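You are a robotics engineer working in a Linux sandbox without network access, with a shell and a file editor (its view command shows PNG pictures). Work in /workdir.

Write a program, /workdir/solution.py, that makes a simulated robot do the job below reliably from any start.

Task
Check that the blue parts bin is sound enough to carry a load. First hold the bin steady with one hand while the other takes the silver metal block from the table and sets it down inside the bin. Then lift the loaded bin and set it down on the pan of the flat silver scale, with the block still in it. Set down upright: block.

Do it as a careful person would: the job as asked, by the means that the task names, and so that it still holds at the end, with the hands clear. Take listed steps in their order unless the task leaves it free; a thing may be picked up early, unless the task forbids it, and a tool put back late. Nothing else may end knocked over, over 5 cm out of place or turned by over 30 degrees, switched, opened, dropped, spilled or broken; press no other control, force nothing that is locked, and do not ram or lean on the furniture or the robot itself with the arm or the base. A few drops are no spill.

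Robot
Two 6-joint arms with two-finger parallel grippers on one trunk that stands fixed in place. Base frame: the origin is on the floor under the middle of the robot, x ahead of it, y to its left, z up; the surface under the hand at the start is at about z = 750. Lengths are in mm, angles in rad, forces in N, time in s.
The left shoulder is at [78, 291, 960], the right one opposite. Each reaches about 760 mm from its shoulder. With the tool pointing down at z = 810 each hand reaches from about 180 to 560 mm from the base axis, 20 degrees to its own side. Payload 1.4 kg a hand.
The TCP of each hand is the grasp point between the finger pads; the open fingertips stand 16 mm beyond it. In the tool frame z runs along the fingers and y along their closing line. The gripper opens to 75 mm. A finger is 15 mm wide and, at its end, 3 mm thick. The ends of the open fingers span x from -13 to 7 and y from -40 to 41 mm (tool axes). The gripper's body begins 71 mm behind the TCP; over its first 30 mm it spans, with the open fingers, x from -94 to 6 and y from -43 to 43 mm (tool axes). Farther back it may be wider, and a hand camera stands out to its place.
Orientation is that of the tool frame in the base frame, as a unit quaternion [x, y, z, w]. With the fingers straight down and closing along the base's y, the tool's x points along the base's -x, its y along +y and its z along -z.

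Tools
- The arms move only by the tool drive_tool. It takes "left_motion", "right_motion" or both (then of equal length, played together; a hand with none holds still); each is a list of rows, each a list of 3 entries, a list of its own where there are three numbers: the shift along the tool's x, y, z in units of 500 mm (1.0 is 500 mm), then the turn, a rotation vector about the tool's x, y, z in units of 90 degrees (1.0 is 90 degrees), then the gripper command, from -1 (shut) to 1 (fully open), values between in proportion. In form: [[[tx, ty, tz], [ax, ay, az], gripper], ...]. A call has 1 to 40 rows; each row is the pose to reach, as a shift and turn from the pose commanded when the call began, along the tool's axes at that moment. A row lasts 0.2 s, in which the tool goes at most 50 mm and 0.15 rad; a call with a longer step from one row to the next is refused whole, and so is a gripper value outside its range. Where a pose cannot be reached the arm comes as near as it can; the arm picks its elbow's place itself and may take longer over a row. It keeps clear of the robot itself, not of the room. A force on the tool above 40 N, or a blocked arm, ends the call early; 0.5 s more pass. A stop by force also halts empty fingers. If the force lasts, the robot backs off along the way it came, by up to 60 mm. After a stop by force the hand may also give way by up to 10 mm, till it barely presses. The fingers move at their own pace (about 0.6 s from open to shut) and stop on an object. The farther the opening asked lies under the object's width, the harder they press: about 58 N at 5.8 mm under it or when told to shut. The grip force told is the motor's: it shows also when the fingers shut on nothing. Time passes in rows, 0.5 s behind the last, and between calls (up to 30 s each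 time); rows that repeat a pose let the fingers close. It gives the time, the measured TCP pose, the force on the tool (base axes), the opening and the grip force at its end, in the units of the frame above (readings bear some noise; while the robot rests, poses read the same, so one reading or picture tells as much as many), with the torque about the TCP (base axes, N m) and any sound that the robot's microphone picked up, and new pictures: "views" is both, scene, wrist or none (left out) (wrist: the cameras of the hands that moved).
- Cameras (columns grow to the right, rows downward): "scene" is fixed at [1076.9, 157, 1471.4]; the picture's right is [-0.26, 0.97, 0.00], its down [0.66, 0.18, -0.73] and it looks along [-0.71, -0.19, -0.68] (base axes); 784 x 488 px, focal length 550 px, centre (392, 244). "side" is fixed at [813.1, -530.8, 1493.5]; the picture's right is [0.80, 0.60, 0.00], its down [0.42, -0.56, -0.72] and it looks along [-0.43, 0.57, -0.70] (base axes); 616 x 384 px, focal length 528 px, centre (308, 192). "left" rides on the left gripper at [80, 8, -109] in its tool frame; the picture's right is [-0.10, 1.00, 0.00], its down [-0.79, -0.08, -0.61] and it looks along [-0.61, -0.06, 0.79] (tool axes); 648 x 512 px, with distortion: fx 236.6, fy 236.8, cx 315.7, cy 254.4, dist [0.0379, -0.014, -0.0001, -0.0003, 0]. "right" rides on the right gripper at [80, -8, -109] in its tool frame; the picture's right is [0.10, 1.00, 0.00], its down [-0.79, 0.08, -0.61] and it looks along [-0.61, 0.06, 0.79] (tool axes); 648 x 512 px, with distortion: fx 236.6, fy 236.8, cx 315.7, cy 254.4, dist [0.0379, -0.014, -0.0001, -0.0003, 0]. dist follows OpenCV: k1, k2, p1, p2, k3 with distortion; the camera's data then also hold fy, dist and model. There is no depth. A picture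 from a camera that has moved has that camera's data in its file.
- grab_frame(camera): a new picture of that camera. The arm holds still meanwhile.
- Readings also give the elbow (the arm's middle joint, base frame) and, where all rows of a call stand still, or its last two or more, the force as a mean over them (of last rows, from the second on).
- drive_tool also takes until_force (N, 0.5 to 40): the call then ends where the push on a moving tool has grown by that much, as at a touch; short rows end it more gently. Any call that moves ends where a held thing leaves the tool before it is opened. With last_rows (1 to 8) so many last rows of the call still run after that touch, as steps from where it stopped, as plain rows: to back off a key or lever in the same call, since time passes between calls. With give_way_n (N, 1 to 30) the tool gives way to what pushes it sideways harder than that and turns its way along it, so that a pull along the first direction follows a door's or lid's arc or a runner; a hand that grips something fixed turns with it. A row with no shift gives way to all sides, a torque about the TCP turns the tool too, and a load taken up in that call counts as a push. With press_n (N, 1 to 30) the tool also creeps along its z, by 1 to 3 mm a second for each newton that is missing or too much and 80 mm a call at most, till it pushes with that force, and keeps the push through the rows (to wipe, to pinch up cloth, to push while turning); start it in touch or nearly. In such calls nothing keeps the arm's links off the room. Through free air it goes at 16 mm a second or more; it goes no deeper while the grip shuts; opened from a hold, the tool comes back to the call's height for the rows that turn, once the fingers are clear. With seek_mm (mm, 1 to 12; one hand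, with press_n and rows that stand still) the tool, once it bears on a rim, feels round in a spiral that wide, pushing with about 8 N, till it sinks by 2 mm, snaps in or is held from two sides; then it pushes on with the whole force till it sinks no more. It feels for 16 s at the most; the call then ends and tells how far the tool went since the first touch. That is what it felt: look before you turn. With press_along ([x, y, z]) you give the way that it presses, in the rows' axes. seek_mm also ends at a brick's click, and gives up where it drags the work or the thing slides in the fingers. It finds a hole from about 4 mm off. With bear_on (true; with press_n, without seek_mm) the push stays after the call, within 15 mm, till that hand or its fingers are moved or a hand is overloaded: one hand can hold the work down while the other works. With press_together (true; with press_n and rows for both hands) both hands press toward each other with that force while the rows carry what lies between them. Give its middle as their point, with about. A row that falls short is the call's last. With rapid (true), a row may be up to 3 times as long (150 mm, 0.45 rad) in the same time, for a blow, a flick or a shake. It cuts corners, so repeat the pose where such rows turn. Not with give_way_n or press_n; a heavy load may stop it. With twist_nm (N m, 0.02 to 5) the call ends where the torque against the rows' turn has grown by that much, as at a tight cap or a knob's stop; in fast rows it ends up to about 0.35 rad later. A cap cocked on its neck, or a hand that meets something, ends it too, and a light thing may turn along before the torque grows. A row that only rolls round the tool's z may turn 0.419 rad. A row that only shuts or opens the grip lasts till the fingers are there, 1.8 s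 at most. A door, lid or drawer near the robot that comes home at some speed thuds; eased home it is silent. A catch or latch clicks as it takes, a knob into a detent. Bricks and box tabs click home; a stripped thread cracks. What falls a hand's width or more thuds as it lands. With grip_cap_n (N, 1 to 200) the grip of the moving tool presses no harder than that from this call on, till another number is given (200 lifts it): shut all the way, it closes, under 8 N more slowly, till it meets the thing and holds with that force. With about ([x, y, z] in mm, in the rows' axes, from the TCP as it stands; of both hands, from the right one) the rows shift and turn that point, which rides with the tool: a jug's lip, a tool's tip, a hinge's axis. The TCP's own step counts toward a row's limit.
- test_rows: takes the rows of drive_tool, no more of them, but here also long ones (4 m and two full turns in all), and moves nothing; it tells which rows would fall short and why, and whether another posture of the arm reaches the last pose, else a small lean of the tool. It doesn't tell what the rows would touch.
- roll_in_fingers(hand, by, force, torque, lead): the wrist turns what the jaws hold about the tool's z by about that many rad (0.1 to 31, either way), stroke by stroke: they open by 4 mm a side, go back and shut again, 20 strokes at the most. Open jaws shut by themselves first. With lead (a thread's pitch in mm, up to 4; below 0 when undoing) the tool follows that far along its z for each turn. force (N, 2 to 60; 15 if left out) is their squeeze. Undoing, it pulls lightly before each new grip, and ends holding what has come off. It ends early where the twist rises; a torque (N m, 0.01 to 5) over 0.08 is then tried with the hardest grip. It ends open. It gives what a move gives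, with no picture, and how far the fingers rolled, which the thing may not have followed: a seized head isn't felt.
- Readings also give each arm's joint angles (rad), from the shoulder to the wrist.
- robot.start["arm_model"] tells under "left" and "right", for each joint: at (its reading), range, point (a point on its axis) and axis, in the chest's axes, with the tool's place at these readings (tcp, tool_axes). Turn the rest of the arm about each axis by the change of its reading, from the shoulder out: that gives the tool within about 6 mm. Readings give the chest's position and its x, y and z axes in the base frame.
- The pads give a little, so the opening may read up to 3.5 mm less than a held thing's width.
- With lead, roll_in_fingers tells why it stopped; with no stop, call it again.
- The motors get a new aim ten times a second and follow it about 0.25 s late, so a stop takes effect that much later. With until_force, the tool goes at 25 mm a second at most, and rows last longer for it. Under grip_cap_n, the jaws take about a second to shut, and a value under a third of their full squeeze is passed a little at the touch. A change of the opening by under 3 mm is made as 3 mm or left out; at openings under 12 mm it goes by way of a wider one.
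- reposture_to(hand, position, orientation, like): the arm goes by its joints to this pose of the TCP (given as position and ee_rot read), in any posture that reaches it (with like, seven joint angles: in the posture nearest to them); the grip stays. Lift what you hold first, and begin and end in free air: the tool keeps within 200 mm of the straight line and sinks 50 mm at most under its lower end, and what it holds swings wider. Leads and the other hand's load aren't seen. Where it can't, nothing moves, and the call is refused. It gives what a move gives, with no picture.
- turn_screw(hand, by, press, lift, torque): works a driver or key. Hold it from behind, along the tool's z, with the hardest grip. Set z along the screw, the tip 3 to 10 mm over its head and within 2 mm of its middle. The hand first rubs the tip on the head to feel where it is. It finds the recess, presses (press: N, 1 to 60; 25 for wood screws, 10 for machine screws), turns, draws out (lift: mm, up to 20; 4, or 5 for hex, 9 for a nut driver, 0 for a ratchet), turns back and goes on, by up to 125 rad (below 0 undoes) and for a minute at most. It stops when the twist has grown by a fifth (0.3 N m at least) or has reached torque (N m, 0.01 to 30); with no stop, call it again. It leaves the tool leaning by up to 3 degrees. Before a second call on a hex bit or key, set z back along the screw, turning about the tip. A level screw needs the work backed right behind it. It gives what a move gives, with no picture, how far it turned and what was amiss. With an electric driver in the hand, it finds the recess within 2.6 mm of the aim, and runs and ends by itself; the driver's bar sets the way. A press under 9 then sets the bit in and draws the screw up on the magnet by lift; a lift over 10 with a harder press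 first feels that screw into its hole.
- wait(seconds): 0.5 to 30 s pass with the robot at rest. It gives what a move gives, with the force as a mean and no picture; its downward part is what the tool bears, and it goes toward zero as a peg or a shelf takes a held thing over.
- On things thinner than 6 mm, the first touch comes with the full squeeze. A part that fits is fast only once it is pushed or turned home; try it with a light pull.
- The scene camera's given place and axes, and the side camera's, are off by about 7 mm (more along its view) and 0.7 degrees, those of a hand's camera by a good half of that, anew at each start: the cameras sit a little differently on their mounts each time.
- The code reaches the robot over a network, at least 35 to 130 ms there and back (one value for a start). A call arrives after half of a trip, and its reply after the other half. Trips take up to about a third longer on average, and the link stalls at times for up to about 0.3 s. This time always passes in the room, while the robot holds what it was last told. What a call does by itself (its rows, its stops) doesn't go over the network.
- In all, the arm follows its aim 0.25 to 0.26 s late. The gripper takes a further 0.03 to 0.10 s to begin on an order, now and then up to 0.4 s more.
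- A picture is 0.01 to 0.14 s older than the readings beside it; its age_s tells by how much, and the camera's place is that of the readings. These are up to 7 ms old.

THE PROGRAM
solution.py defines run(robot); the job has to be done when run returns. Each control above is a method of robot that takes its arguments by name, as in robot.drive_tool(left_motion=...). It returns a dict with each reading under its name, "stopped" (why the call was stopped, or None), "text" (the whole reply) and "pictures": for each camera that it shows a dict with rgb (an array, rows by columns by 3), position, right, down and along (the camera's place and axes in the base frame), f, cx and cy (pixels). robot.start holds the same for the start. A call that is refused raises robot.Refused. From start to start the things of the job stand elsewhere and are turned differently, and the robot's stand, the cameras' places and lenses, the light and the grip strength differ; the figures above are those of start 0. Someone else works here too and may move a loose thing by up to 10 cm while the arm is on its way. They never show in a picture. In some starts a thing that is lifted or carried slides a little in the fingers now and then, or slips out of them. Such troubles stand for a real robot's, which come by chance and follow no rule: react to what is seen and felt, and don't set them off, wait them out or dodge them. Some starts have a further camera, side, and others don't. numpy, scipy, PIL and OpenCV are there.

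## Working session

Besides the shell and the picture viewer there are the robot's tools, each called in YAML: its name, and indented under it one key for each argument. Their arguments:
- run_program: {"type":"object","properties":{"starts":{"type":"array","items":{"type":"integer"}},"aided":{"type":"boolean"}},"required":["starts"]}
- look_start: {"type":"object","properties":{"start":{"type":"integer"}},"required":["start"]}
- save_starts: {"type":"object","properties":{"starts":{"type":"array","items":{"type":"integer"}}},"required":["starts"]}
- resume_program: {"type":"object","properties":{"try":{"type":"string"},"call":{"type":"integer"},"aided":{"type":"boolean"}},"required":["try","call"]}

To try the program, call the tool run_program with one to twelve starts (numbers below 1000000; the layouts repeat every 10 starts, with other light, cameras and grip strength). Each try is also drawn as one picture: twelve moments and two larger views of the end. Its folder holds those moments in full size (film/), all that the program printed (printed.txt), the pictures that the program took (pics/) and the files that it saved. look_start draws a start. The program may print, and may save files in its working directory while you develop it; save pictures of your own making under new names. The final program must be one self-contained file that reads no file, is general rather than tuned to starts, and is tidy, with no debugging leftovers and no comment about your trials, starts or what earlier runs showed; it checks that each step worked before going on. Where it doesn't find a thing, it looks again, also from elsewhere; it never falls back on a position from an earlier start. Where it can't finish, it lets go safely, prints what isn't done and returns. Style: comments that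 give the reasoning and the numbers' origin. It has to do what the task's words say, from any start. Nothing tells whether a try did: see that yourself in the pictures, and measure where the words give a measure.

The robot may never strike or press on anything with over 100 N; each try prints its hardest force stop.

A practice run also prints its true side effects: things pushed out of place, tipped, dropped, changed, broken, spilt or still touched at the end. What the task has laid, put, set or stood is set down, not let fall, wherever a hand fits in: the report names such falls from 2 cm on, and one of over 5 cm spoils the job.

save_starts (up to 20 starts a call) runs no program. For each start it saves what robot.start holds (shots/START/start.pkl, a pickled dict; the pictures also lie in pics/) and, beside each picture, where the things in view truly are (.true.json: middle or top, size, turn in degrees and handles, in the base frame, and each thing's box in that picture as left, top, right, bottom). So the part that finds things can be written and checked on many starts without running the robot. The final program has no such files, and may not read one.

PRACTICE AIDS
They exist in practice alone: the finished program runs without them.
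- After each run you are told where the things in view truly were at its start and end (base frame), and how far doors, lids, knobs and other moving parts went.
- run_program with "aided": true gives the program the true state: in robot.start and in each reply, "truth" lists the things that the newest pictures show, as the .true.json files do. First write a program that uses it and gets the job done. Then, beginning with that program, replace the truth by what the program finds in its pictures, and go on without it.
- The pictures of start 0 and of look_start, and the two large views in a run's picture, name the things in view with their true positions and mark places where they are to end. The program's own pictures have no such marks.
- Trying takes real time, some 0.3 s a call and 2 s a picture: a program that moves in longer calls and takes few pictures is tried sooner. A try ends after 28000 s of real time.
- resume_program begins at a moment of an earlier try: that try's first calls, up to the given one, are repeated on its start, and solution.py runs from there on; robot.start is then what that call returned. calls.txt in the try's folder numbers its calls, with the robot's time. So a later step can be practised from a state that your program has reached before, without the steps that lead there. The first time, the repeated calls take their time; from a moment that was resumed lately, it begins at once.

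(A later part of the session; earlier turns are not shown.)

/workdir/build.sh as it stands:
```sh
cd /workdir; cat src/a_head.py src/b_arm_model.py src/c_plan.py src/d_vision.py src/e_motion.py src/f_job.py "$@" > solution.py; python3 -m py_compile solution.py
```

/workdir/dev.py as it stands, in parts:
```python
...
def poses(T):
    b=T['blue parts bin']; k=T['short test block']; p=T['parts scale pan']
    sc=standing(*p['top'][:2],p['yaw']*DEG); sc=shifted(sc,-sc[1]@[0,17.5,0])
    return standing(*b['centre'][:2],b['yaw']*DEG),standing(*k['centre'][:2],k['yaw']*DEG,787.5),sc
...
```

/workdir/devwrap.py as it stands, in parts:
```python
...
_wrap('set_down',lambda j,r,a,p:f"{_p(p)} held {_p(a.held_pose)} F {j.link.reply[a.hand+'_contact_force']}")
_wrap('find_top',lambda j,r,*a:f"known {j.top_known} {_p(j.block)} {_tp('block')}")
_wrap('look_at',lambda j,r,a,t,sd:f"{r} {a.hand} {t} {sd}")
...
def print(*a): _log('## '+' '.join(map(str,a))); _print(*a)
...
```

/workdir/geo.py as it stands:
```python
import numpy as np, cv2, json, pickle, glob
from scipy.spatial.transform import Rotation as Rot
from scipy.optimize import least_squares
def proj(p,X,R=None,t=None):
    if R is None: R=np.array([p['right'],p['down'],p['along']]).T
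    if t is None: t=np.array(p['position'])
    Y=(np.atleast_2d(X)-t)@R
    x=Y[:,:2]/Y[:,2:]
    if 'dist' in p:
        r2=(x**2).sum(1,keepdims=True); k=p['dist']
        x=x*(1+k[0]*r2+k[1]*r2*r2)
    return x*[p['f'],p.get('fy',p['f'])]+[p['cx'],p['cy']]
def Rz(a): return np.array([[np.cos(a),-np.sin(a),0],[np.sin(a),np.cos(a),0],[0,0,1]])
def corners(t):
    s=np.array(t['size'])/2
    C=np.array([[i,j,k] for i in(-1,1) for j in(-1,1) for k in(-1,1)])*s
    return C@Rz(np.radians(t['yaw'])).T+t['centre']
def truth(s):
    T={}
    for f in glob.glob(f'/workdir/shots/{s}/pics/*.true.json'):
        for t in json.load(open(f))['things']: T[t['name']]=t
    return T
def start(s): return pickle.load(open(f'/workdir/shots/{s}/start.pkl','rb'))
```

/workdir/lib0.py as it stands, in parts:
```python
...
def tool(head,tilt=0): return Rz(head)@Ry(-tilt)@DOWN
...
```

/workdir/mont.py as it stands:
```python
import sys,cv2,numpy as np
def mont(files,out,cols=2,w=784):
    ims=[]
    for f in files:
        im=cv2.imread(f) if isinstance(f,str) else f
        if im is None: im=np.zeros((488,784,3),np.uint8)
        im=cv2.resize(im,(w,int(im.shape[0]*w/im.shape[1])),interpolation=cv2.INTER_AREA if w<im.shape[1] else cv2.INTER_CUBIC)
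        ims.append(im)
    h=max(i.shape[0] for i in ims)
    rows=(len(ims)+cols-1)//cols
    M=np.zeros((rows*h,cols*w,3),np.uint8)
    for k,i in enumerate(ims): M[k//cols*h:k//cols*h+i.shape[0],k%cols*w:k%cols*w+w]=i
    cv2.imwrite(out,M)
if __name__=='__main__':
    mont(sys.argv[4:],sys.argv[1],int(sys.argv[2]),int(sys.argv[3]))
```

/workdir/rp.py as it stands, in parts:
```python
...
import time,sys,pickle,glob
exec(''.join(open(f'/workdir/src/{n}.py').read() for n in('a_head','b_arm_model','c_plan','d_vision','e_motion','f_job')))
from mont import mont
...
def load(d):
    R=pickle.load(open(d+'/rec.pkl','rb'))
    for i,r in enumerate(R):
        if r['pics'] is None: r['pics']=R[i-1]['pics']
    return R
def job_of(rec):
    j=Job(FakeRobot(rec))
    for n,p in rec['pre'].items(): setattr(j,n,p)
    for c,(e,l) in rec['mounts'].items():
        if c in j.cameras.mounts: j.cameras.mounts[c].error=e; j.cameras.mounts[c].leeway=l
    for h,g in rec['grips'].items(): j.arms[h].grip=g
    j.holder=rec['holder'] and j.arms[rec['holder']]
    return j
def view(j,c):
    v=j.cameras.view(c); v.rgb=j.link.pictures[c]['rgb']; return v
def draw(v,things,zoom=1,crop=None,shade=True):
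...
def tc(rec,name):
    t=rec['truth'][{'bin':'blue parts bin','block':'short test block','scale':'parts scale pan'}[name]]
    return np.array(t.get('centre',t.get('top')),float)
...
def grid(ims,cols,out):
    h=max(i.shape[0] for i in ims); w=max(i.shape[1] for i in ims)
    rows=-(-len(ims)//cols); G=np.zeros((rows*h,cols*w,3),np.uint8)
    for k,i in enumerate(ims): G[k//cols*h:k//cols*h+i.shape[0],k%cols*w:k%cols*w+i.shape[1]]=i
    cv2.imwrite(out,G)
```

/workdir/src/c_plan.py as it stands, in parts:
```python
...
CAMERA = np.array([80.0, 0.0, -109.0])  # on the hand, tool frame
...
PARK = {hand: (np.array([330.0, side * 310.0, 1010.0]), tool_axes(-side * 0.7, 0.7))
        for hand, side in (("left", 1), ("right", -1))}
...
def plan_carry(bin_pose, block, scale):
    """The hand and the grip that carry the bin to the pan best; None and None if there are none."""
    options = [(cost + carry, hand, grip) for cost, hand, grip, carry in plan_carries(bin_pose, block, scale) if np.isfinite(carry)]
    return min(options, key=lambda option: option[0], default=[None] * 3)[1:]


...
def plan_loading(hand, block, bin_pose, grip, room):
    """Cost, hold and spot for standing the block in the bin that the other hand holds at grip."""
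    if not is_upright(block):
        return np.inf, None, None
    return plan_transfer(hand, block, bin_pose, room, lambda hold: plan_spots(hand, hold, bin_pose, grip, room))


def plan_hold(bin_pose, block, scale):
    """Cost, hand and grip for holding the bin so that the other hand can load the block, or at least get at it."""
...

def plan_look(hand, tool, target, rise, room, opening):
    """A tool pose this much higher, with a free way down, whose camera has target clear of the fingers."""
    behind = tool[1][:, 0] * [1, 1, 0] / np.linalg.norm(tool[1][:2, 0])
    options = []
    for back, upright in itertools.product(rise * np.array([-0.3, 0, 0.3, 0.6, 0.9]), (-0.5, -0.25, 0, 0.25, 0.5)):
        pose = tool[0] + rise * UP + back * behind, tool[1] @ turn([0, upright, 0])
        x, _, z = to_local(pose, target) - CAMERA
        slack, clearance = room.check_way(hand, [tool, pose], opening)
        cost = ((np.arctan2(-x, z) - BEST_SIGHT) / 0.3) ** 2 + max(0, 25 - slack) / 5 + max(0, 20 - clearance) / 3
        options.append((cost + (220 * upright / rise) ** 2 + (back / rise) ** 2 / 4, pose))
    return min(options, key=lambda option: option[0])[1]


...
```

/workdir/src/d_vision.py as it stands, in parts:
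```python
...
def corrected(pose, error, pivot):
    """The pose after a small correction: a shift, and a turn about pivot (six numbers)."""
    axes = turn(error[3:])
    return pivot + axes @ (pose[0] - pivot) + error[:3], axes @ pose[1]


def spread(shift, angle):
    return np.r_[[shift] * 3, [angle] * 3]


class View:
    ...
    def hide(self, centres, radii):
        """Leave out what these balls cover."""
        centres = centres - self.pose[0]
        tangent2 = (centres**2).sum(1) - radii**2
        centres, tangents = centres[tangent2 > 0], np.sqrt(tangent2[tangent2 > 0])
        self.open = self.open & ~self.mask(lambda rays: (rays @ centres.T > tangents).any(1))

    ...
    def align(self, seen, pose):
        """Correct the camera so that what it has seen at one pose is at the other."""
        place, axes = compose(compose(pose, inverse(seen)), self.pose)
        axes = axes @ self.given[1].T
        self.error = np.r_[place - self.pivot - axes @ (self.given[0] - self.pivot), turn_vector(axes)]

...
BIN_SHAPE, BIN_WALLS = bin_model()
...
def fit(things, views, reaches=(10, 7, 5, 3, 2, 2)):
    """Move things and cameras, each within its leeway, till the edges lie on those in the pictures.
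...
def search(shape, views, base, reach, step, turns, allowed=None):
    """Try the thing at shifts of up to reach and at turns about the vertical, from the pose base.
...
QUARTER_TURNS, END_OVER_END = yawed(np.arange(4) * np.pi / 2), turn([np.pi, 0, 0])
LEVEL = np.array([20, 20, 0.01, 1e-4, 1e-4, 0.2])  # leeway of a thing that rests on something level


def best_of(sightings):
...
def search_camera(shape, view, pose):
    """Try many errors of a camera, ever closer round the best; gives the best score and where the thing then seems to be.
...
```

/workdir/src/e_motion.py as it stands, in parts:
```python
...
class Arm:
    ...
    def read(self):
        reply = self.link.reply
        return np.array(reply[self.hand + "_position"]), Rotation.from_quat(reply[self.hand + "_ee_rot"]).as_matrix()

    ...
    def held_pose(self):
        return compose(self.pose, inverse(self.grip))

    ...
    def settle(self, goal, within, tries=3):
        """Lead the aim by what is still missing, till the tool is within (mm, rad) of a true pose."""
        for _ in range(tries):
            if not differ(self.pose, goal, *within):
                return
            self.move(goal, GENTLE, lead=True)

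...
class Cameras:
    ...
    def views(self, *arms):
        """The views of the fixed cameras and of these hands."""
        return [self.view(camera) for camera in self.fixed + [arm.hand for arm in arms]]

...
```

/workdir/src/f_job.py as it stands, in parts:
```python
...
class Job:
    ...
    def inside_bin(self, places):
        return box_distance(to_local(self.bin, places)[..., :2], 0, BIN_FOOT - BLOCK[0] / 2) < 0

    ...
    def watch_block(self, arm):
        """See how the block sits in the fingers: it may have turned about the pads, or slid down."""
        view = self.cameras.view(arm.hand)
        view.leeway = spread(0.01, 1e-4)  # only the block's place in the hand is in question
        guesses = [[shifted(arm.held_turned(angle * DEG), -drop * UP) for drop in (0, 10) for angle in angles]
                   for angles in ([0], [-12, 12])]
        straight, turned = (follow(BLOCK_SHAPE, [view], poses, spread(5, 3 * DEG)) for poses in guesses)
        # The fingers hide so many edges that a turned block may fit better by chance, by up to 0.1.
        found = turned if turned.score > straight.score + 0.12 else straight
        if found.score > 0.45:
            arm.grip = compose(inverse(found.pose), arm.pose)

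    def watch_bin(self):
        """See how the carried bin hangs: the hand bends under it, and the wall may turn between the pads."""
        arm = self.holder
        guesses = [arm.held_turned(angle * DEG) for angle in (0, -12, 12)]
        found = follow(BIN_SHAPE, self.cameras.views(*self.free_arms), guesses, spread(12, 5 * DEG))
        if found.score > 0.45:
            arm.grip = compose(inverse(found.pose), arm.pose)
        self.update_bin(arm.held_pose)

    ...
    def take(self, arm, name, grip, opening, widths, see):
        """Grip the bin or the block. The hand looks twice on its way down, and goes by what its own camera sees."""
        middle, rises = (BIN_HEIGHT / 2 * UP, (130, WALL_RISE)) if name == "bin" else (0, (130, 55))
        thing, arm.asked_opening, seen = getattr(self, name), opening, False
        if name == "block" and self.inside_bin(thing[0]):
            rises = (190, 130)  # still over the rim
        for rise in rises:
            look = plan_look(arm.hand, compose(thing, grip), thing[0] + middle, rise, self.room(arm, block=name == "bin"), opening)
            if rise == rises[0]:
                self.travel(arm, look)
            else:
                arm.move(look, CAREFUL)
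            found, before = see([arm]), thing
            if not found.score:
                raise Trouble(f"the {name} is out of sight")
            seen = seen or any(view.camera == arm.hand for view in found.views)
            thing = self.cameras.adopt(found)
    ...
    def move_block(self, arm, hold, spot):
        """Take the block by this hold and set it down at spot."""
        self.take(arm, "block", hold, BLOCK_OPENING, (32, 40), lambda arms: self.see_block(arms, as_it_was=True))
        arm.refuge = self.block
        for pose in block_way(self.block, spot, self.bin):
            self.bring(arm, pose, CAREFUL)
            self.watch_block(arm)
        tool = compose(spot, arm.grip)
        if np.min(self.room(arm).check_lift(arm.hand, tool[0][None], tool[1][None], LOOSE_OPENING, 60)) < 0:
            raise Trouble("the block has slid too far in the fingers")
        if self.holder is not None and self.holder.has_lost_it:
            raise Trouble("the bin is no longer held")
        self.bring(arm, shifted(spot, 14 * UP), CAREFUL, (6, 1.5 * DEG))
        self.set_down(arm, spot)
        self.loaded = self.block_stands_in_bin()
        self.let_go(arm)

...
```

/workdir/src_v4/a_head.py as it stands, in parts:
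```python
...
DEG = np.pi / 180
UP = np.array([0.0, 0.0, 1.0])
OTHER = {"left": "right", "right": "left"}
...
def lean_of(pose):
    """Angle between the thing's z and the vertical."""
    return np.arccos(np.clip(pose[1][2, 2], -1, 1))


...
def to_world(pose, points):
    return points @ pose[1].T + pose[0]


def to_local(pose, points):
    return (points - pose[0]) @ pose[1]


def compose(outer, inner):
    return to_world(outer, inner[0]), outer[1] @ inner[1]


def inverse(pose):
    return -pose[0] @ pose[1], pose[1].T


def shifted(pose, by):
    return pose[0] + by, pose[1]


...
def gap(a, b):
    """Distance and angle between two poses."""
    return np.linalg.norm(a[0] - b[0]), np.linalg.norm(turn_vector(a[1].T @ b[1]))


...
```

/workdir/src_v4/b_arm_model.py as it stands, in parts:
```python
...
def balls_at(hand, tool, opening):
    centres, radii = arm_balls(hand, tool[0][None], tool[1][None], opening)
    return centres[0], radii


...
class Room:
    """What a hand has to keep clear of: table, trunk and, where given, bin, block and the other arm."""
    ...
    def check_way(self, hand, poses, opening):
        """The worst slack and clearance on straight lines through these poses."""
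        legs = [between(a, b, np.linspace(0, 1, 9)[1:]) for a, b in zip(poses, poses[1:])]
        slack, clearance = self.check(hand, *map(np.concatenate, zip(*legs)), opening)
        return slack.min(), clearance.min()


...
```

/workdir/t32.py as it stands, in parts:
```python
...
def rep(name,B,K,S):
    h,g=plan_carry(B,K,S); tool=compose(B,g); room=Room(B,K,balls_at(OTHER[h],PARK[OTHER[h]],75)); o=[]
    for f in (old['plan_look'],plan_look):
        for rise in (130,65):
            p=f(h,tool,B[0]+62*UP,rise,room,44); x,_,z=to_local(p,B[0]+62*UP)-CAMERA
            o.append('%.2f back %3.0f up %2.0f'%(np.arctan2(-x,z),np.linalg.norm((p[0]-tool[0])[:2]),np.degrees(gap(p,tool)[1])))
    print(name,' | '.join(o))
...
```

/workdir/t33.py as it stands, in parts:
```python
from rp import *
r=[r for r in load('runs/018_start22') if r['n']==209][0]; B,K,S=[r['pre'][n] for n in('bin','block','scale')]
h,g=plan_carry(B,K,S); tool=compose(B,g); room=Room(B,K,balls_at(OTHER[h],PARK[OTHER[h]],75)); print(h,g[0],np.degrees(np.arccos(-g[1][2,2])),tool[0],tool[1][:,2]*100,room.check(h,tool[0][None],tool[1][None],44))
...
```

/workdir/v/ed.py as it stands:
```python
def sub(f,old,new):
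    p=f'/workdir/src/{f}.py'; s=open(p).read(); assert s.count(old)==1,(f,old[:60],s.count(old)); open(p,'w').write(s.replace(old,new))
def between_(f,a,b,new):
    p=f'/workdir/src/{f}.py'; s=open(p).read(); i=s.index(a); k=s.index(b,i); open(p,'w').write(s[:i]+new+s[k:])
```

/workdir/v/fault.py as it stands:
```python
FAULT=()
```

```bash
cd /workdir; export OMP_NUM_THREADS=1 OPENBLAS_NUM_THREADS=1; cat > v/e4.py <<'E'
from ed import *
sub('c_plan','''def plan_look(hand, tool, target, rise, room, opening):
    """A tool pose this much higher, with a free way down, whose camera has target clear of the fingers."""''','''def plan_look(hand, tool, target, rise, next_rise, room, opening):
    """A tool pose this much higher, with a free way down to next_rise, whose camera has target clear of the fingers."""''')
sub('c_plan','room.check_way(hand, [tool, pose], opening)','room.check_way(hand, [shifted(tool, next_rise * UP), pose], opening)')
sub('f_job','''        for rise in rises:
            look = plan_look(arm.hand, compose(thing, grip), thing[0] + middle, rise, self.room(arm, block=name == "bin"), opening)
''','''        for rise, next_rise in zip(rises, (rises[1], 0)):
            room = self.room(arm, block=name == "bin")
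            look = plan_look(arm.hand, compose(thing, grip), thing[0] + middle, rise, next_rise, room, opening)
''')
E
(cd v; python3 e4.py); cat > t34.py <<'E'
from rp import *
from dev import poses,truth
def rep(name,B,K,S):
    _,h,g=plan_hold(B,K,S) if name!='lean' else (0,*plan_carry(B,K,S)); tool=compose(B,g); room=Room(B,K,balls_at(OTHER[h],PARK[OTHER[h]],75)); o=[]; L=[]
    for rise,nx in ((130,65),(65,0)):
        p=plan_look(h,tool,B[0]+62*UP,rise,nx,room,44); x,_,z=to_local(p,B[0]+62*UP)-CAMERA; L.append(p)
        o.append('%.2f back %3.0f up %2.0f'%(np.arctan2(-x,z),np.linalg.norm((p[0]-tool[0])[:2]),np.degrees(gap(p,tool)[1])))
    o.append(str(np.array(room.check_way(h,L,44))))
    if name!='lean':
        room=Room(B,other_arm=balls_at(h,tool,3)); h=OTHER[h]; _,hold,_=plan_loading(h,K,B,g,room); tool=compose(K,hold); L=[]
        for rise,nx in ((130,55),(55,0)):
            p=plan_look(h,tool,K[0],rise,nx,room,66); x,_,z=to_local(p,K[0])-CAMERA; L.append(p)
            o.append('%.2f back %3.0f up %2.0f'%(np.arctan2(-x,z),np.linalg.norm((p[0]-tool[0])[:2]),np.degrees(gap(p,tool)[1])))
        o.append(str(np.array(Room(B,K).check_way(h,L+[tool],66))))
    print(name,' | '.join(o))
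for s in range(10): rep(s,*poses(truth(s)))
r=[r for r in load('runs/018_start22') if r['n']==209][0]; rep('lean',*[r['pre'][n] for n in('bin','block','scale')])
E
python3 t34.py; grep -v "see_scale inf" runs/018_start17/log.txt | cut -c1-150 | sed -n 8,50p
```

```text
0 0.19 back 117 up 14 | 0.10 back  39 up  0 | [107.2  25. ] | 0.20 back  78 up  0 | 0.26 back  16 up  0 | [43.9 15. ]
1 0.19 back 117 up 14 | 0.10 back  39 up  0 | [97.7 25. ] | 0.20 back  78 up  0 | 0.26 back  17 up  0 | [76. 15.]
2 0.21 back 117 up 14 | 0.04 back   0 up  0 | [120.9  25. ] | 0.20 back  78 up  0 | 0.26 back  17 up  0 | [110.1  15. ]
3 0.19 back 117 up 14 | 0.10 back  39 up  0 | [85.8 25. ] | 0.28 back  39 up  0 | 0.24 back  16 up  0 | [37. 15.]
4 0.19 back 117 up 14 | 0.10 back  39 up  0 | [112.8  25. ] | 0.20 back  78 up  0 | 0.26 back  17 up  0 | [59.9 15. ]
5 0.21 back 117 up 14 | 0.13 back  39 up  0 | [74.1 25. ] | 0.20 back  78 up  0 | 0.26 back  17 up  0 | [62.7 15. ]
6 0.19 back 117 up 14 | 0.10 back  39 up  0 | [114.  25.] | 0.19 back  39 up  0 | 0.25 back   0 up  0 | [61.1 15. ]
18 26s see_block 1.63 (483 -197 788 y-40 t0) [486 -202 787 y49 t0] sc si ri[-10,-5,-2,0,5,-1]
22 28s see_block 1.11 (483 -197 787 y-40 t0) [486 -202 787 y49 t0] sc si
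24 34s take block right open 35.6 grip [-2.  -3.1 24.8] 45
27 39s watch_block 0.77 (481 -196 938 y-42 t3) [483 -202 933 y49 t1] grip [ 0.8 -4.3 20.3] 47
31 44s watch_block 0.82 (422 -299 934 y-23 t0) [427 -302 936 y72 t4] grip [ 0.  -5.9 21.2] 48
34 50s set_down (420 -300 788 y-20 t0) held (422 -301 785 y-20 t0) F [-1.9, 1.1, 4.6]
40 57s see_bin 1.66 (437 -68 813 y-97 t0) [441 -74 813 y-97 t0] sc si ri[-8,-4,-2,2,4,-1]
40 57s see_block 1.27 (425 -297 787 y-16 t0) [428 -302 787 y75 t0] sc si ri[-9,-3,0,2,4,0]
47 75s see_bin 2.43 (437 -68 813 y-97 t0) [441 -74 812 y-97 t0] sc si le[-1,7,-1,2,-3,-2] ri[-9,-4,-1,2,4,-1]
47 75s see_block 1.37 (426 -298 787 y-16 t0) [428 -302 787 y75 t0] sc si ri[-9,-3,-1,2,4,-1]
51 90s see_bin 1.81 (438 -69 813 y-97 t0) [441 -74 812 y-97 t0] sc si le[-2,0,0,1,-2,-1]
55 93s see_bin 1.65 (438 -69 813 y-97 t0) [441 -74 812 y-97 t0] sc si le[-2,-2,4,2,-2,0]
57 100s take bin left open 2.7 grip [-74.3 -21.4 101.8] 58
60 100s see_bin 1.41 (437 -65 813 y-99 t0) [441 -71 813 y-98 t0] sc si ri[-9,-4,-1,2,4,-1]
64 105s see_block 1.17 (425 -297 787 y-16 t0) [428 -302 787 y75 t0] sc si ri[-10,2,5,2,3,-1]
68 108s see_block 0.97 (425 -298 788 y-15 t0) [428 -302 787 y75 t0] si ri[-10,5,5,1,3,-1]
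70 112s take block right open 35.6 grip [ 1.6  1.1 27.4] 15
  STOP stopped in row 9 (right hand): the held thing left the tool; the commanded pose is now the measured one
## Trouble: it slipped out of the right hand.
77 121s see_bin 1.61 (438 -66 813 y-99 t0) [441 -71 813 y-98 t0] sc si ri[-4,-3,0,2,5,0]
77 121s see_block 1.15 (391 -351 768 y-16 t90) [394 -356 768 y93 t90] sc si
77 121s find_top known True (391 -351 768 y-16 t90) [394 -356 768 y93 t90]
81 128s see_block 1.66 (391 -351 768 y-16 t90) [394 -356 768 y93 t90] sc si ri[-4,-1,7,1,4,-1]
85 131s see_block 1.01 (391 -351 768 y-16 t90) [394 -356 768 y93 t90] sc ri[-4,-2,4,2,4,-1]
87 136s take block right open 35.6 grip [ 1.9  6.7 13.7] 46
90 139s watch_block 0.59 (391 -354 823 y-15 t90) [394 -357 820 y89 t90] grip [ 0.5  4.6 11.3] 46
94 150s watch_block 0.70 (423 -362 821 y21 t5) [428 -360 826 y110 t4] grip [ 0.7  6.4 14.5] 41
97 154s set_down (420 -360 788 y20 t0) held (422 -360 787 y20 t1) F [-1.7, 1.1, 4.0]
103 165s see_bin 1.60 (438 -66 813 y-99 t0) [441 -71 813 y-98 t0] sc si ri[-6,-3,-1,2,4,0]
103 165s see_block 0.91 (430 -355 788 y37 t0) [429 -355 787 y107 t0] sc si
107 170s see_block 1.28 (429 -353 787 y18 t0) [429 -355 787 y107 t0] sc si ri[-6,-4,4,2,4,-1]
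## Trouble: the block is not where it was.
111 173s see_bin 1.56 (441 -69 813 y-98 t0) [441 -71 813 y-98 t0] sc si ri[-8,-8,4,1,5,0]
111 173s see_block 1.40 (429 -353 787 y18 t0) [429 -355 787 y107 t0] sc si ri[-8,-5,2,2,5,0]
115 181s see_block 1.50 (428 -354 787 y18 t0) [429 -355 787 y107 t0] sc si ri[-3,3,6,2,3,0]
119 184s see_block 0.76 (428 -360 787 y19 t0) [429 -355 787 y107 t0] ri[-3,3,7,2,2,0]
122 190s take block right open 35.6 grip [ 2.6 -1.2 28.7] 16
125 195s watch_block 0.78 (432 -359 939 y18 t1) [432 -355 937 y108 t1] grip [-1.1  0.6 25.2] 16
129 207s watch_block 0.75 (464 -82 935 y127 t5) [460 -101 932 y-144 t4] grip [-1.4  1.2 29.1] 11
132 213s set_down (461 -84 792 y127 t0) held (462 -82 793 y127 t0) F [3.6, 1.7, 4.8]
138 220s see_bin 1.60 (440 -69 813 y-98 t0) [442 -71 812 y-98 t0] sc si ri[-9,-8,7,1,5,0]
138 220s see_block 1.01 (459 -101 791 y126 t0) [459 -102 791 y-144 t0] sc si
147 230s watch_bin 0.89 (445 -71 854 y-99 t3) [447 -73 854 y-99 t3] blk [465 -103 832 y-144 t3]Traceback (most recent call last):
  File "/workdir/t34.py", line 16, in <module>
    for s in range(10): rep(s,*poses(truth(s)))
                        ~~~^^^^^^^^^^^^^^^^^^^^
  File "/workdir/t34.py", line 10, in rep
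    room=Room(B,other_arm=balls_at(h,tool,3)); h=OTHER[h]; _,hold,_=plan_loading(h,K,B,g,room); tool=compose(K,hold); L=[]
                                                                                                     ~~~~~~~^^^^^^^^
  File "<string>", line 93, in compose
TypeError: 'NoneType' object is not subscriptable
```

```bash
cd /workdir; export OMP_NUM_THREADS=1 OPENBLAS_NUM_THREADS=1; cat > t35.py <<'E'
from rp import *
E=[]; ims=[]
for d in sorted(glob.glob('runs/0*_*')):
    try: R=load(d)
    except Exception: continue
    for r in R:
        if r['name']!='watch_block' or not r['holder']: continue
        j=job_of(r); arm=j.arms[r['args'][0]]
        try: j.watch_block(arm)
        except KeyError: continue
        if not j.inside_bin(arm.held_pose[0]): continue
        true=tc(r,'block')-tc(r,'bin'); e0=arm.held_pose[0]-j.bin[0]-62.5*UP-true
        v=view(j,arm.hand); v.hide(to_world(arm.held_pose,np.array([[0,0,z] for z in (-25,0,25)])),np.full(3,30.))
        s,own=search_camera(BIN_SHAPE,v,j.bin); v.align(own,j.bin)
        _,sh=fit([(BIN_SHAPE,j.bin,spread(.01,1e-4))],[v]); old=arm.error; arm.error=v.error
        e1=arm.held_pose[0]-j.bin[0]-62.5*UP-true; E.append((np.linalg.norm(e0[:2]),np.linalg.norm(e1[:2]),abs(e0[2]),abs(e1[2])))
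        print(d[5:].ljust(12),e0.round().astype(int),e1.round().astype(int),'%.2f %.2f'%(s,sh[0,0]),np.degrees(v.error[3:]-old[3:]).round().astype(int),'tilt',round(r['truth']['short test block'].get('tilt',0)),round(np.degrees(lean_of(arm.held_pose))))
        if len(ims)<6 and d>'runs/017': ims.append(draw(v,[(BIN_SHAPE,j.bin)],0.7))
print(np.percentile(E,[50,90,100],axis=0)); grid(ims,3,'v/over.png')
E
python3 t35.py
```

```text
006_start0   [ 3 -7  4] [ 2 -2 -1] 0.32 0.62 [0 1 1] tilt 1 0
006_start2   [12 -7  1] [-3 -2 -1] 0.38 0.74 [0 1 1] tilt 3 4
006_start2   [4 7 1] [-3  2 -1] 0.47 0.74 [-2  1  3] tilt 178 1
007_start11  [-6  0  2] [-5  0  0] 0.30 0.75 [ 0 -1  1] tilt 1 2
007_start12  [-5  6  3] [-7  0  6] 0.37 0.75 [0 0 1] tilt 0 1
007_start13  [-6 -6  4] [ 0  0 -2] 0.65 0.85 [ 1 -2  0] tilt 2 2
007_start14  [ 3 -4  5] [-1 -3  4] 0.21 0.47 [1 1 0] tilt 1 1
007_start16  [ 3 -4  2] [-13 -10  -3] 0.46 0.39 [-3  4  1] tilt 2 2
007_start18  [12  8  3] [2 1 0] 0.48 0.79 [-1  2  1] tilt 2 3
007_start19  [-4  9  5] [-1  2  1] 0.40 0.80 [-3  0  0] tilt 3 4
007_start20  [ 2 -5  3] [ 1 -5 -1] 0.29 0.64 [-1  0  0] tilt 1 1
008_start16  [ 2 -5  2] [-2  0 -1] 0.42 0.79 [-1  1  1] tilt 3 2
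010_start15  [ 0 -6  2] [ 1 -3 -1] 0.45 0.69 [-2  0 -5] tilt 2 2
010_start16  [ 5 -2  3] [ 1  0 -2] 0.22 0.68 [ 0  0 -1] tilt 15 16
010_start21  [-1 -3  5] [-4  1  0] 0.40 0.79 [0 0 0] tilt 2 1
010_start24  [1 1 5] [-1  0  1] 0.19 0.53 [0 0 1] tilt 1 0
010_start29  [-3 -1  8] [-1 -1 -1] 0.45 0.82 [-1  0 -1] tilt 3 2
010_start30  [ 5 -5  3] [ 2  0 -1] 0.30 0.63 [0 0 0] tilt 4 3
010_start32  [ 4 -7  1] [-5 -2  1] 0.40 0.76 [ 0  0 -1] tilt 1 0
010_start38  [-6  7  4] [-6 -1  4] 0.37 0.77 [-2  1  1] tilt 3 2
010_start7   [0 8 7] [ 0  1 -1] 0.37 0.72 [-3 -1  0] tilt 3 4
017_start13  [-3 13  4] [-14   7  20] 0.44 0.52 [-3  2 -1] tilt 2 5
017_start15  [-1  1  1] [ 0 -1 -3] 0.44 0.65 [-1  0 -2] tilt 1 1
017_start24  [1 0 5] [-1  0  0] 0.17 0.55 [0 1 1] tilt 2 2
017_start30  [ 4 -8  6] [ 1 -1  0] 0.37 0.68 [0 0 0] tilt 10 7
017_start32  [3 0 2] [0 1 1] 0.29 0.67 [ 0  0 -2] tilt 1 1
018_start17  [ 5 17  3] [ 3  8 -2] 0.44 0.76 [-10   2  -2] tilt 4 8
018_start22  [2 1 5] [-1 -1 -2] 0.35 0.80 [0 1 0] tilt 1 1
018_start23  [-8  7  2] [ 0  4 -1] 0.65 0.74 [-3 -2  0] tilt 2 5
018_start25  [ 1 -3  2] [ 1 -3 -1] 0.40 0.74 [-1  1  1] tilt 2 1
018_start32  [2 0 2] [-1  0  0] 0.30 0.67 [ 0  0 -2] tilt 1 1
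018_start33  [-2 -6  5] [-3 -4  4] 0.44 0.35 [ 0  4 -2] tilt 2 4
[[ 6.2  2.8  3.1  1. ]
 [13.4  6.9  5.4  3.7]
 [17.7 16.1  7.6 20.2]]
```

View /workdir/v/over.png

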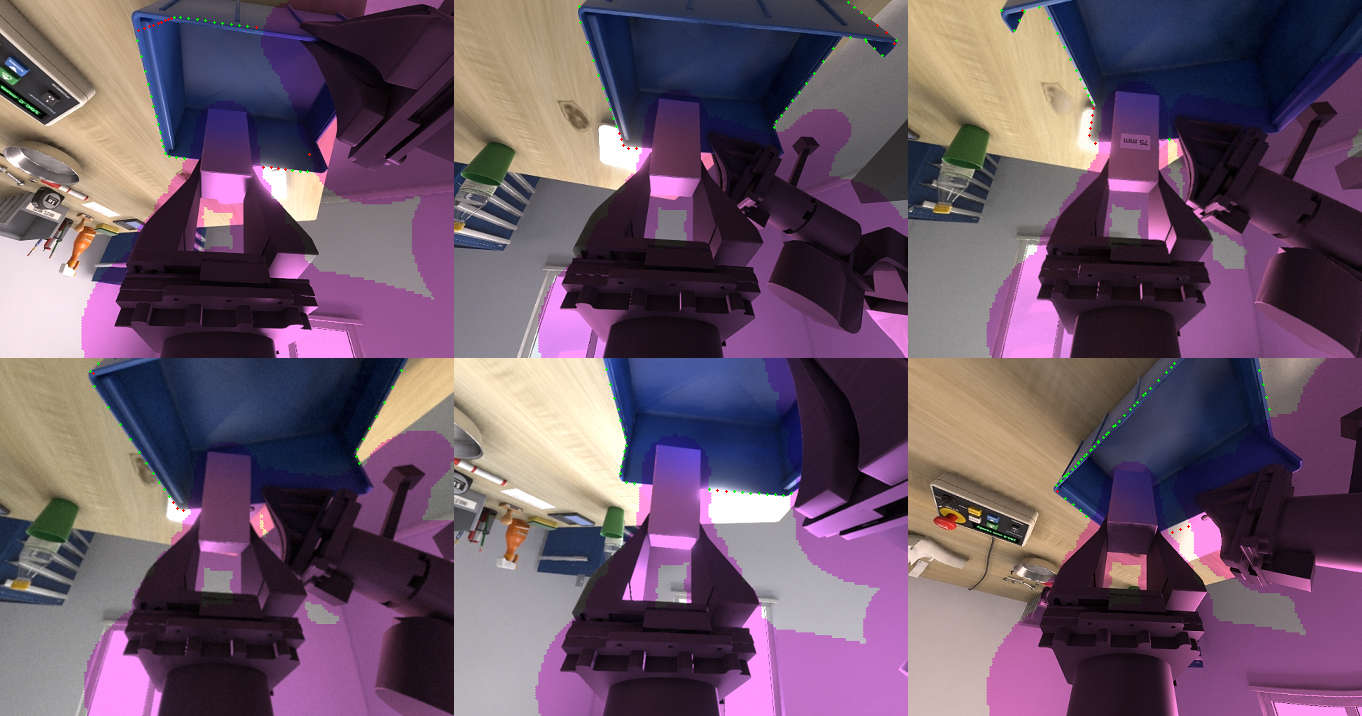

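```bash
cd /workdir; export OMP_NUM_THREADS=1 OPENBLAS_NUM_THREADS=1; cat > v/e5.py <<'E'
from ed import *
sub('f_job','''    def watch_bin(self):''','''    def watch_rim(self, arm):
        """Over the bin, see by its outline where the hand is: on the way there its reading has drifted by up to 18 mm."""
        view = self.cameras.view(arm.hand)
        view.hide(to_world(arm.held_pose, np.outer([-25, 0, 25], UP)), np.full(3, 30.0))
        found = follow(BIN_SHAPE, [view], [self.bin], FIXED)
        if found.score > 0.6:  # false fits find about half of the edges at most
            block = compose(corrected(arm.read, found.views[0].error, arm.read[0]), inverse(arm.grip))
            arm.error = arm.error + np.r_[block[0] - arm.held_pose[0], 0, 0, 0]  # so few edges tell the turn poorly

    def watch_bin(self):''')
sub('f_job','view.leeway = spread(0.01, 1e-4)  # only','view.leeway = FIXED  # only')
sub('d_vision','''LEVEL = np.array([20, 20, 0.01, 1e-4, 1e-4, 0.2])  # leeway of a thing that rests on something level
''','''LEVEL = np.array([20, 20, 0.01, 1e-4, 1e-4, 0.2])  # leeway of a thing that rests on something level
FIXED = spread(0.01, 1e-4)                         # and of one that is taken as known
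''')
sub('f_job','''            self.watch_block(arm)
        tool = compose(spot, arm.grip)
''','''            self.watch_block(arm)
        if self.inside_bin(spot[0]):
            self.watch_rim(arm)
            arm.settle(compose(pose, arm.grip), (6, 3 * DEG))
        tool = compose(spot, arm.grip)
''')
E
(cd v; python3 e5.py); sed -i 's/\bFIXED\b/KNOWN/g' src/d_vision.py src/f_job.py; cat > t36.py <<'E'
from rp import *
E=[]; _f=follow; S=[0]
def follow(*a):
    r=_f(*a); S[0]=r.score; return r
import rp; rp.follow=follow
for d in sorted(glob.glob('runs/0*_*')):
    try: R=load(d)
    except Exception: continue
    for r in R:
        if r['name']!='watch_block' or not r['holder']: continue
        j=job_of(r); arm=j.arms[r['args'][0]]
        try: j.watch_block(arm)
        except KeyError: continue
        if not j.inside_bin(arm.held_pose[0]): continue
        true=tc(r,'block')-tc(r,'bin'); e0=arm.held_pose[0]-j.bin[0]-62.5*UP-true
        j.watch_rim(arm)
        e1=arm.held_pose[0]-j.bin[0]-62.5*UP-true; E.append((np.linalg.norm(e0[:2]),np.linalg.norm(e1[:2]),abs(e0[2]),abs(e1[2])))
        if E[-1][1]>5 or S[0]<.62 or abs(e1[2])>4: print(d[5:].ljust(12),e0.round().astype(int),e1.round().astype(int),'%.2f'%S[0])
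print(np.percentile(E,[50,90,100],axis=0))
E
python3 t36.py
```

```text
006_start2   [12 -7  1] [ 6 -1 -3] 0.72
006_start2   [4 7 1] [4 7 1] 0.53
007_start11  [-6  0  2] [-6  0  0] 0.73
007_start12  [-5  6  3] [-7  0  6] 0.73
007_start14  [ 3 -4  5] [ 3 -4  5] 0.56
010_start24  [1 1 5] [1 1 5] 0.53
010_start38  [-6  7  4] [-6 -1  4] 0.77
017_start24  [1 0 5] [1 0 5] 0.52
017_start30  [ 4 -8  6] [ 3 -4 -1] 0.61
018_start23  [-8  7  2] [-8  7  2] 0.59
[[ 6.2  2.1  3.1  1. ]
 [13.4  6.4  5.4  4.6]
 [17.7 10.4  7.6  5.8]]
```

```bash
cd /workdir; python3 - <<'E'
import glob,re
for f in sorted(glob.glob('runs/*/log.txt')):
    L=open(f).read().split('\n')
    for i,l in enumerate(L):
        if 'left the tool' in l:
            prev=[x for x in L[:i] if ' take ' in x or 'watch_' in x][-1]
            nxt=[x for x in L[i:] if ('see_block' if 'right' in l else 'see_bin') in x][:1]
            print(f[5:-8].ljust(12),l[7:40],'|',' '.join(prev.split()[2:9])[:50],'|',re.search(r'\[.*?\]',nxt[0]).group(0) if nxt else '')
E
ls -d runs/* | wc -l
```

```text
53Traceback (most recent call last):
  File "<stdin>", line 6, in <module>
IndexError: list index out of range
```

```bash
cd /workdir; python3 - <<'E'
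import glob,re
for f in sorted(glob.glob('runs/*/log.txt')):
    L=open(f).read().split('\n')
    for i,l in enumerate(L):
        if 'left the tool' in l and 'STOP' in l:
            prev=[x for x in L[:i] if ' take ' in x or 'watch_' in x][-1:]
            nxt=[x for x in L[i:] if ('see_block' if 'right' in l else 'see_bin') in x][:1]
            m=nxt and re.search(r'\[.*?\]',nxt[0])
            print(f[5:-8].ljust(12),l[7:37],'|',' '.join(prev[0].split()[2:9])[:50] if prev else '','|',m.group(0) if m else '')
E
ls runs/*/log.txt | wc -l
```

```text
006_start2   stopped in row 8 (right hand): | take block right open 35.8 grip [ | [493 -179 787 y-14 t0]
006_start2   stopped in row 8 (right hand): | take block right open 35.8 grip [-1.3 | [421 -226 768 y-10 t90]
006_start2   stopped in row 8 (right hand): | take block right open 35.8 grip [-1.1 | [426 -178 768 y-104 t90]
006_start2   stopped in row 12 (right hand) | take block right open 35.8 grip [-0.1 | [309 -145 768 y-45 t90]
007_start11  stopped in row 7 (right hand): | take block right open 35.6 grip [ | [257 -64 787 y-86 t0]
007_start19  stopped in row 10 (right hand) | take block right open 35.7 grip [ | [351 -192 768 y-152 t90]
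008_start15  stopped in row 8 (right hand): | take block right open 35.8 grip [ | [198 -108 768 y-93 t90]
010_start16  stopped in row 5 (right hand): | watch_block 0.72 (513 -40 925 y-55 t17) | [524 -46 792 y143 t0]
010_start24  stopped in row 6 (left hand):  | watch_block 0.79 (543 -64 932 y60 t1) | [493 -41 812 y72 t0]
010_start30  stopped in row 3 (left hand):  | watch_block 0.76 (530 -37 938 y-30 t3) | [495 -15 812 y-109 t0]
017_start32  rep) stopped (left hand): the  | watch_bin 0.74 (600 10 867 y28 t0) | [623 31 826 y30 t9]
018_start17  stopped in row 9 (right hand): | take block right open 35.6 grip [ | [394 -356 768 y93 t90]
018_start22  stopped in row 9 (right hand): | watch_block 0.60 (478 -175 821 y-12 t0) | [426 -214 787 y-6 t0]
018_start22  rep) stopped (left hand): the  | watch_bin 0.88 (564 -6 865 y48 t1) | [596 41 826 y53 t12]
018_start22  rep) stopped (left hand): the  | watch_bin 0.85 (664 31 865 y49 t0) | [654 19 828 y46 t14]
018_start32  stopped in row 5 (left hand):  | watch_block 0.77 (581 -62 935 y28 t1) | [553 -13 812 y30 t0]
43
```

```bash
cd /workdir; echo "FAULT=('blockover',)" > v/fault.py; sed -i "s/^_wrap('find_top'/_wrap('watch_rim',lambda j,r,a:f\"{_F[0]:.2f} {_p(a.held_pose)} {_tp('block')}\")\n_wrap('find_top'/" devwrap.py; sh build.sh devwrap.py v/fault.py
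```

```text
(no output)
```

run_program:
  starts: [25,33,26]
  aided: true

```text
start 25: the program ran to its end; ended at 128 s after 112 calls; force stops 0; side effects: short block was dropped, not set down; short test block was let fall 14 cm into its place; picture: runs/019_start25/film.png
truly, at the start (base frame, mm): blue parts bin middle [438.0, -13.0, 812.0], turned -115.0 degrees; short test block middle [259.0, -96.0, 787.0], turned -86.0 degrees; cover bin top [438.0, -13.0, 754.0], turned -115.0 degrees; parts scale pan top [677.0, 143.0, 768.0], turned -135.0 degrees; usb stick middle [316.0, -340.0, 754.0], turned -65.0 degrees; down button middle [538.0, -293.0, 798.0], slid to -0.0 (shut 0.0, open 3.0); probe button middle [517.0, -319.0, 798.0], slid to -0.0 (shut 0.0, open 3.0); speed dial middle [488.0, -350.0, 804.0], turned to 70.0 degrees (shut 0.0, open 70.0); power switch middle [573.0, -264.0, 798.0], turned to 20.0 degrees (shut 0.0, open 20.0); parts scale tare button middle [565.0, 178.0, 769.0], slid to -0.0 (shut 0.0, open 2.0); up button middle [560.0, -311.0, 798.0], slid to -0.0 (shut 0.0, open 3.0); cycle button middle [539.0, -337.0, 798.0], slid to -0.0 (shut 0.0, open 3.0); jog box middle [558.0, -330.0, 773.0], turned -129.0 degrees; emergency stop middle [534.0, -387.0, 815.0], slid to 0.0 (shut 0.0, open 7.0); parts scale middle [665.0, 156.0, 759.0], turned -135.0 degrees
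truly, at the end (base frame, mm): blue parts bin middle [689.0, 135.0, 830.0], turned -47.0 degrees; short test block middle [716.0, 134.0, 809.0], turned -42.0 degrees; cover bin top [688.0, 135.0, 772.0], turned -47.0 degrees; parts scale pan top [677.0, 143.0, 768.0], turned -135.0 degrees; usb stick middle [316.0, -340.0, 754.0], turned -65.0 degrees; speed dial middle [488.0, -350.0, 804.0], turned to 70.0 degrees (shut 0.0, open 70.0); probe button middle [517.0, -319.0, 798.0], slid to -0.0 (shut 0.0, open 3.0); emergency stop middle [534.0, -387.0, 815.0], slid to 0.0 (shut 0.0, open 7.0); down button middle [538.0, -293.0, 798.0], slid to -0.0 (shut 0.0, open 3.0); cycle button middle [539.0, -337.0, 798.0], slid to -0.0 (shut 0.0, open 3.0); up button middle [560.0, -311.0, 798.0], slid to -0.0 (shut 0.0, open 3.0); jog box middle [558.0, -330.0, 773.0], turned -129.0 degrees; power switch middle [573.0, -264.0, 798.0], turned to 20.0 degrees (shut 0.0, open 20.0); parts scale tare button middle [565.0, 178.0, 769.0], slid to -0.0 (shut 0.0, open 2.0); parts scale middle [665.0, 156.0, 759.0], turned -135.0 degrees
truly, parts that move: down button slides from 0 (shut) to 3 (open) mm: -0 at the start, -0 to -0 on the way, -0 at the end; probe button slides from 0 (shut) to 3 (open) mm: -0 at the start, -0 to -0 on the way, -0 at the end; speed dial turns from 0 (shut) to 70 (open) degrees: 70 at the start, 70 to 70 on the way, 70 at the end; power switch turns from 0 (shut) to 20 (open) degrees: 20 at the start, 20 to 20 on the way, 20 at the end; parts scale tare button slides from 0 (shut) to 2 (open) mm: -0 at the start, -0 to -0 on the way, -0 at the end; up button slides from 0 (shut) to 3 (open) mm: -0 at the start, -0 to -0 on the way, -0 at the end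; cycle button slides from 0 (shut) to 3 (open) mm: -0 at the start, -0 to -0 on the way, -0 at the end; emergency stop slides from 0 (shut) to 7 (open) mm: 0 at the start, 0 to 0 on the way, 0 at the end
Trouble: it slipped (injected).
Done: the bin stands on the scale's pan with the block upright in it.

start 33: the program ran to its end; ended at 403 s after 215 calls; force stops 0; side effects: short block tipped; short block was dropped, not set down; short test block was let fall 16 cm into its place; picture: runs/019_start33/film.png
truly, at the start (base frame, mm): blue parts bin middle [413.0, -61.0, 812.0], turned -160.0 degrees; short test block middle [228.0, -272.0, 787.0], turned 118.0 degrees; cover bin top [413.0, -61.0, 754.0], turned -160.0 degrees; parts scale pan top [677.0, 72.0, 768.0], turned -135.0 degrees; usb stick middle [316.0, -411.0, 754.0], turned -65.0 degrees; parts scale tare button middle [565.0, 107.0, 769.0], slid to -0.0 (shut 0.0, open 2.0); speed dial middle [488.0, -421.0, 804.0], turned to 70.0 degrees (shut 0.0, open 70.0); probe button middle [517.0, -390.0, 798.0], slid to -0.0 (shut 0.0, open 3.0); down button middle [538.0, -364.0, 798.0], slid to -0.0 (shut 0.0, open 3.0); power switch middle [573.0, -335.0, 798.0], turned to 20.0 degrees (shut 0.0, open 20.0); cycle button middle [539.0, -408.0, 798.0], slid to -0.0 (shut 0.0, open 3.0); up button middle [560.0, -382.0, 798.0], slid to -0.0 (shut 0.0, open 3.0); jog box middle [558.0, -401.0, 773.0], turned -129.0 degrees; emergency stop middle [534.0, -458.0, 815.0], slid to 0.0 (shut 0.0, open 7.0)
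truly, at the end (base frame, mm): blue parts bin middle [419.0, -61.0, 812.0], turned -160.0 degrees; short test block middle [454.0, -126.0, 772.0], turned -161.0 degrees; cover bin top [419.0, -61.0, 754.0], turned -160.0 degrees; parts scale pan top [677.0, 72.0, 768.0], turned -135.0 degrees; usb stick middle [316.0, -411.0, 754.0], turned -65.0 degrees; speed dial middle [488.0, -421.0, 804.0], turned to 70.0 degrees (shut 0.0, open 70.0); probe button middle [517.0, -390.0, 798.0], slid to -0.0 (shut 0.0, open 3.0); down button middle [538.0, -364.0, 798.0], slid to -0.0 (shut 0.0, open 3.0); cycle button middle [539.0, -408.0, 798.0], slid to -0.0 (shut 0.0, open 3.0); emergency stop middle [534.0, -458.0, 815.0], slid to 0.0 (shut 0.0, open 7.0); up button middle [560.0, -382.0, 798.0], slid to -0.0 (shut 0.0, open 3.0); power switch middle [573.0, -335.0, 798.0], turned to 20.0 degrees (shut 0.0, open 20.0); jog box middle [558.0, -401.0, 773.0], turned -129.0 degrees; parts scale tare button middle [565.0, 107.0, 769.0], slid to -0.0 (shut 0.0, open 2.0)
truly, parts that move: parts scale tare button slides from 0 (shut) to 2 (open) mm: -0 at the start, -0 to -0 on the way, -0 at the end; speed dial turns from 0 (shut) to 70 (open) degrees: 70 at the start, 70 to 70 on the way, 70 at the end; probe button slides from 0 (shut) to 3 (open) mm: -0 at the start, -0 to -0 on the way, -0 at the end; down button slides from 0 (shut) to 3 (open) mm: -0 at the start, -0 to -0 on the way, -0 at the end; power switch turns from 0 (shut) to 20 (open) degrees: 20 at the start, 20 to 20 on the way, 20 at the end; cycle button slides from 0 (shut) to 3 (open) mm: -0 at the start, -0 to -0 on the way, -0 at the end; up button slides from 0 (shut) to 3 (open) mm: -0 at the start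, -0 to -0 on the way, -0 at the end; emergency stop slides from 0 (shut) to 7 (open) mm: 0 at the start, 0 to 0 on the way, 0 at the end
Trouble: it slipped (injected).
Trouble: the block is out of reach or sight in the bin.
Trouble: the block is out of reach or sight in the bin.
Trouble: the block is out of sight.
Trouble: the block is out of reach or sight in the bin.
Trouble: the block is out of reach or sight in the bin.
Trouble: the block is out of reach or sight in the bin.
Trouble: the block is out of reach or sight in the bin.
Trouble: the block is out of reach or sight in the bin.
Trouble: the block is out of reach or sight in the bin.
Trouble: the block is out of reach or sight in the bin.
Trouble: the block is out of reach or sight in the bin.
Not done: the block does not stand in the bin, and the loaded bin is not on the scale's pan.

start 26: the program ran to its end; ended at 167 s after 145 calls; force stops 0; side effects: short block was dropped, not set down; picture: runs/019_start26/film.png
truly, at the start (base frame, mm): blue parts bin middle [467.0, 5.0, 812.0], turned 36.0 degrees; short test block middle [269.0, -102.0, 787.0], turned -166.0 degrees; cover bin top [467.0, 5.0, 754.0], turned 36.0 degrees; parts scale pan top [677.0, 143.0, 768.0], turned -135.0 degrees; usb stick middle [316.0, -340.0, 754.0], turned -65.0 degrees; parts scale tare button middle [565.0, 178.0, 769.0], slid to -0.0 (shut 0.0, open 2.0); down button middle [538.0, -293.0, 798.0], slid to -0.0 (shut 0.0, open 3.0); probe button middle [517.0, -319.0, 798.0], slid to -0.0 (shut 0.0, open 3.0); speed dial middle [488.0, -350.0, 804.0], turned to 70.0 degrees (shut 0.0, open 70.0); power switch middle [573.0, -264.0, 798.0], turned to 20.0 degrees (shut 0.0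, open 20.0); up button middle [560.0, -311.0, 798.0], slid to -0.0 (shut 0.0, open 3.0); cycle button middle [539.0, -337.0, 798.0], slid to -0.0 (shut 0.0, open 3.0); jog box middle [558.0, -330.0, 773.0], turned -129.0 degrees; emergency stop middle [534.0, -387.0, 815.0], slid to 0.0 (shut 0.0, open 7.0); parts scale middle [665.0, 156.0, 759.0], turned -135.0 degrees
truly, at the end (base frame, mm): blue parts bin middle [676.0, 142.0, 830.0], turned 141.0 degrees; short test block middle [706.0, 154.0, 809.0], turned -144.0 degrees; usb stick middle [316.0, -340.0, 754.0], turned -65.0 degrees; speed dial middle [488.0, -350.0, 804.0], turned to 70.0 degrees (shut 0.0, open 70.0); probe button middle [517.0, -319.0, 798.0], slid to -0.0 (shut 0.0, open 3.0); emergency stop middle [534.0, -387.0, 815.0], slid to 0.0 (shut 0.0, open 7.0); down button middle [538.0, -293.0, 798.0], slid to -0.0 (shut 0.0, open 3.0); cycle button middle [539.0, -337.0, 798.0], slid to -0.0 (shut 0.0, open 3.0); up button middle [560.0, -311.0, 798.0], slid to -0.0 (shut 0.0, open 3.0); jog box middle [558.0, -330.0, 773.0], turned -129.0 degrees; power switch middle [573.0, -264.0, 798.0], turned to 20.0 degrees (shut 0.0, open 20.0); parts scale tare button middle [565.0, 178.0, 769.0], slid to -0.0 (shut 0.0, open 2.0); parts scale middle [665.0, 156.0, 759.0], turned -135.0 degrees
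truly, parts that move: parts scale tare button slides from 0 (shut) to 2 (open) mm: -0 at the start, -0 to -0 on the way, -0 at the end; down button slides from 0 (shut) to 3 (open) mm: -0 at the start, -0 to -0 on the way, -0 at the end; probe button slides from 0 (shut) to 3 (open) mm: -0 at the start, -0 to -0 on the way, -0 at the end; speed dial turns from 0 (shut) to 70 (open) degrees: 70 at the start, 70 to 70 on the way, 70 at the end; power switch turns from 0 (shut) to 20 (open) degrees: 20 at the start, 20 to 20 on the way, 20 at the end; up button slides from 0 (shut) to 3 (open) mm: -0 at the start, -0 to -0 on the way, -0 at the end; cycle button slides from 0 (shut) to 3 (open) mm: -0 at the start, -0 to -0 on the way, -0 at the end; emergency stop slides from 0 (shut) to 7 (open) mm: 0 at the start, 0 to 0 on the way, 0 at the end
Trouble: it slipped (injected).
Done: the bin stands on the scale's pan with the block upright in it.
```

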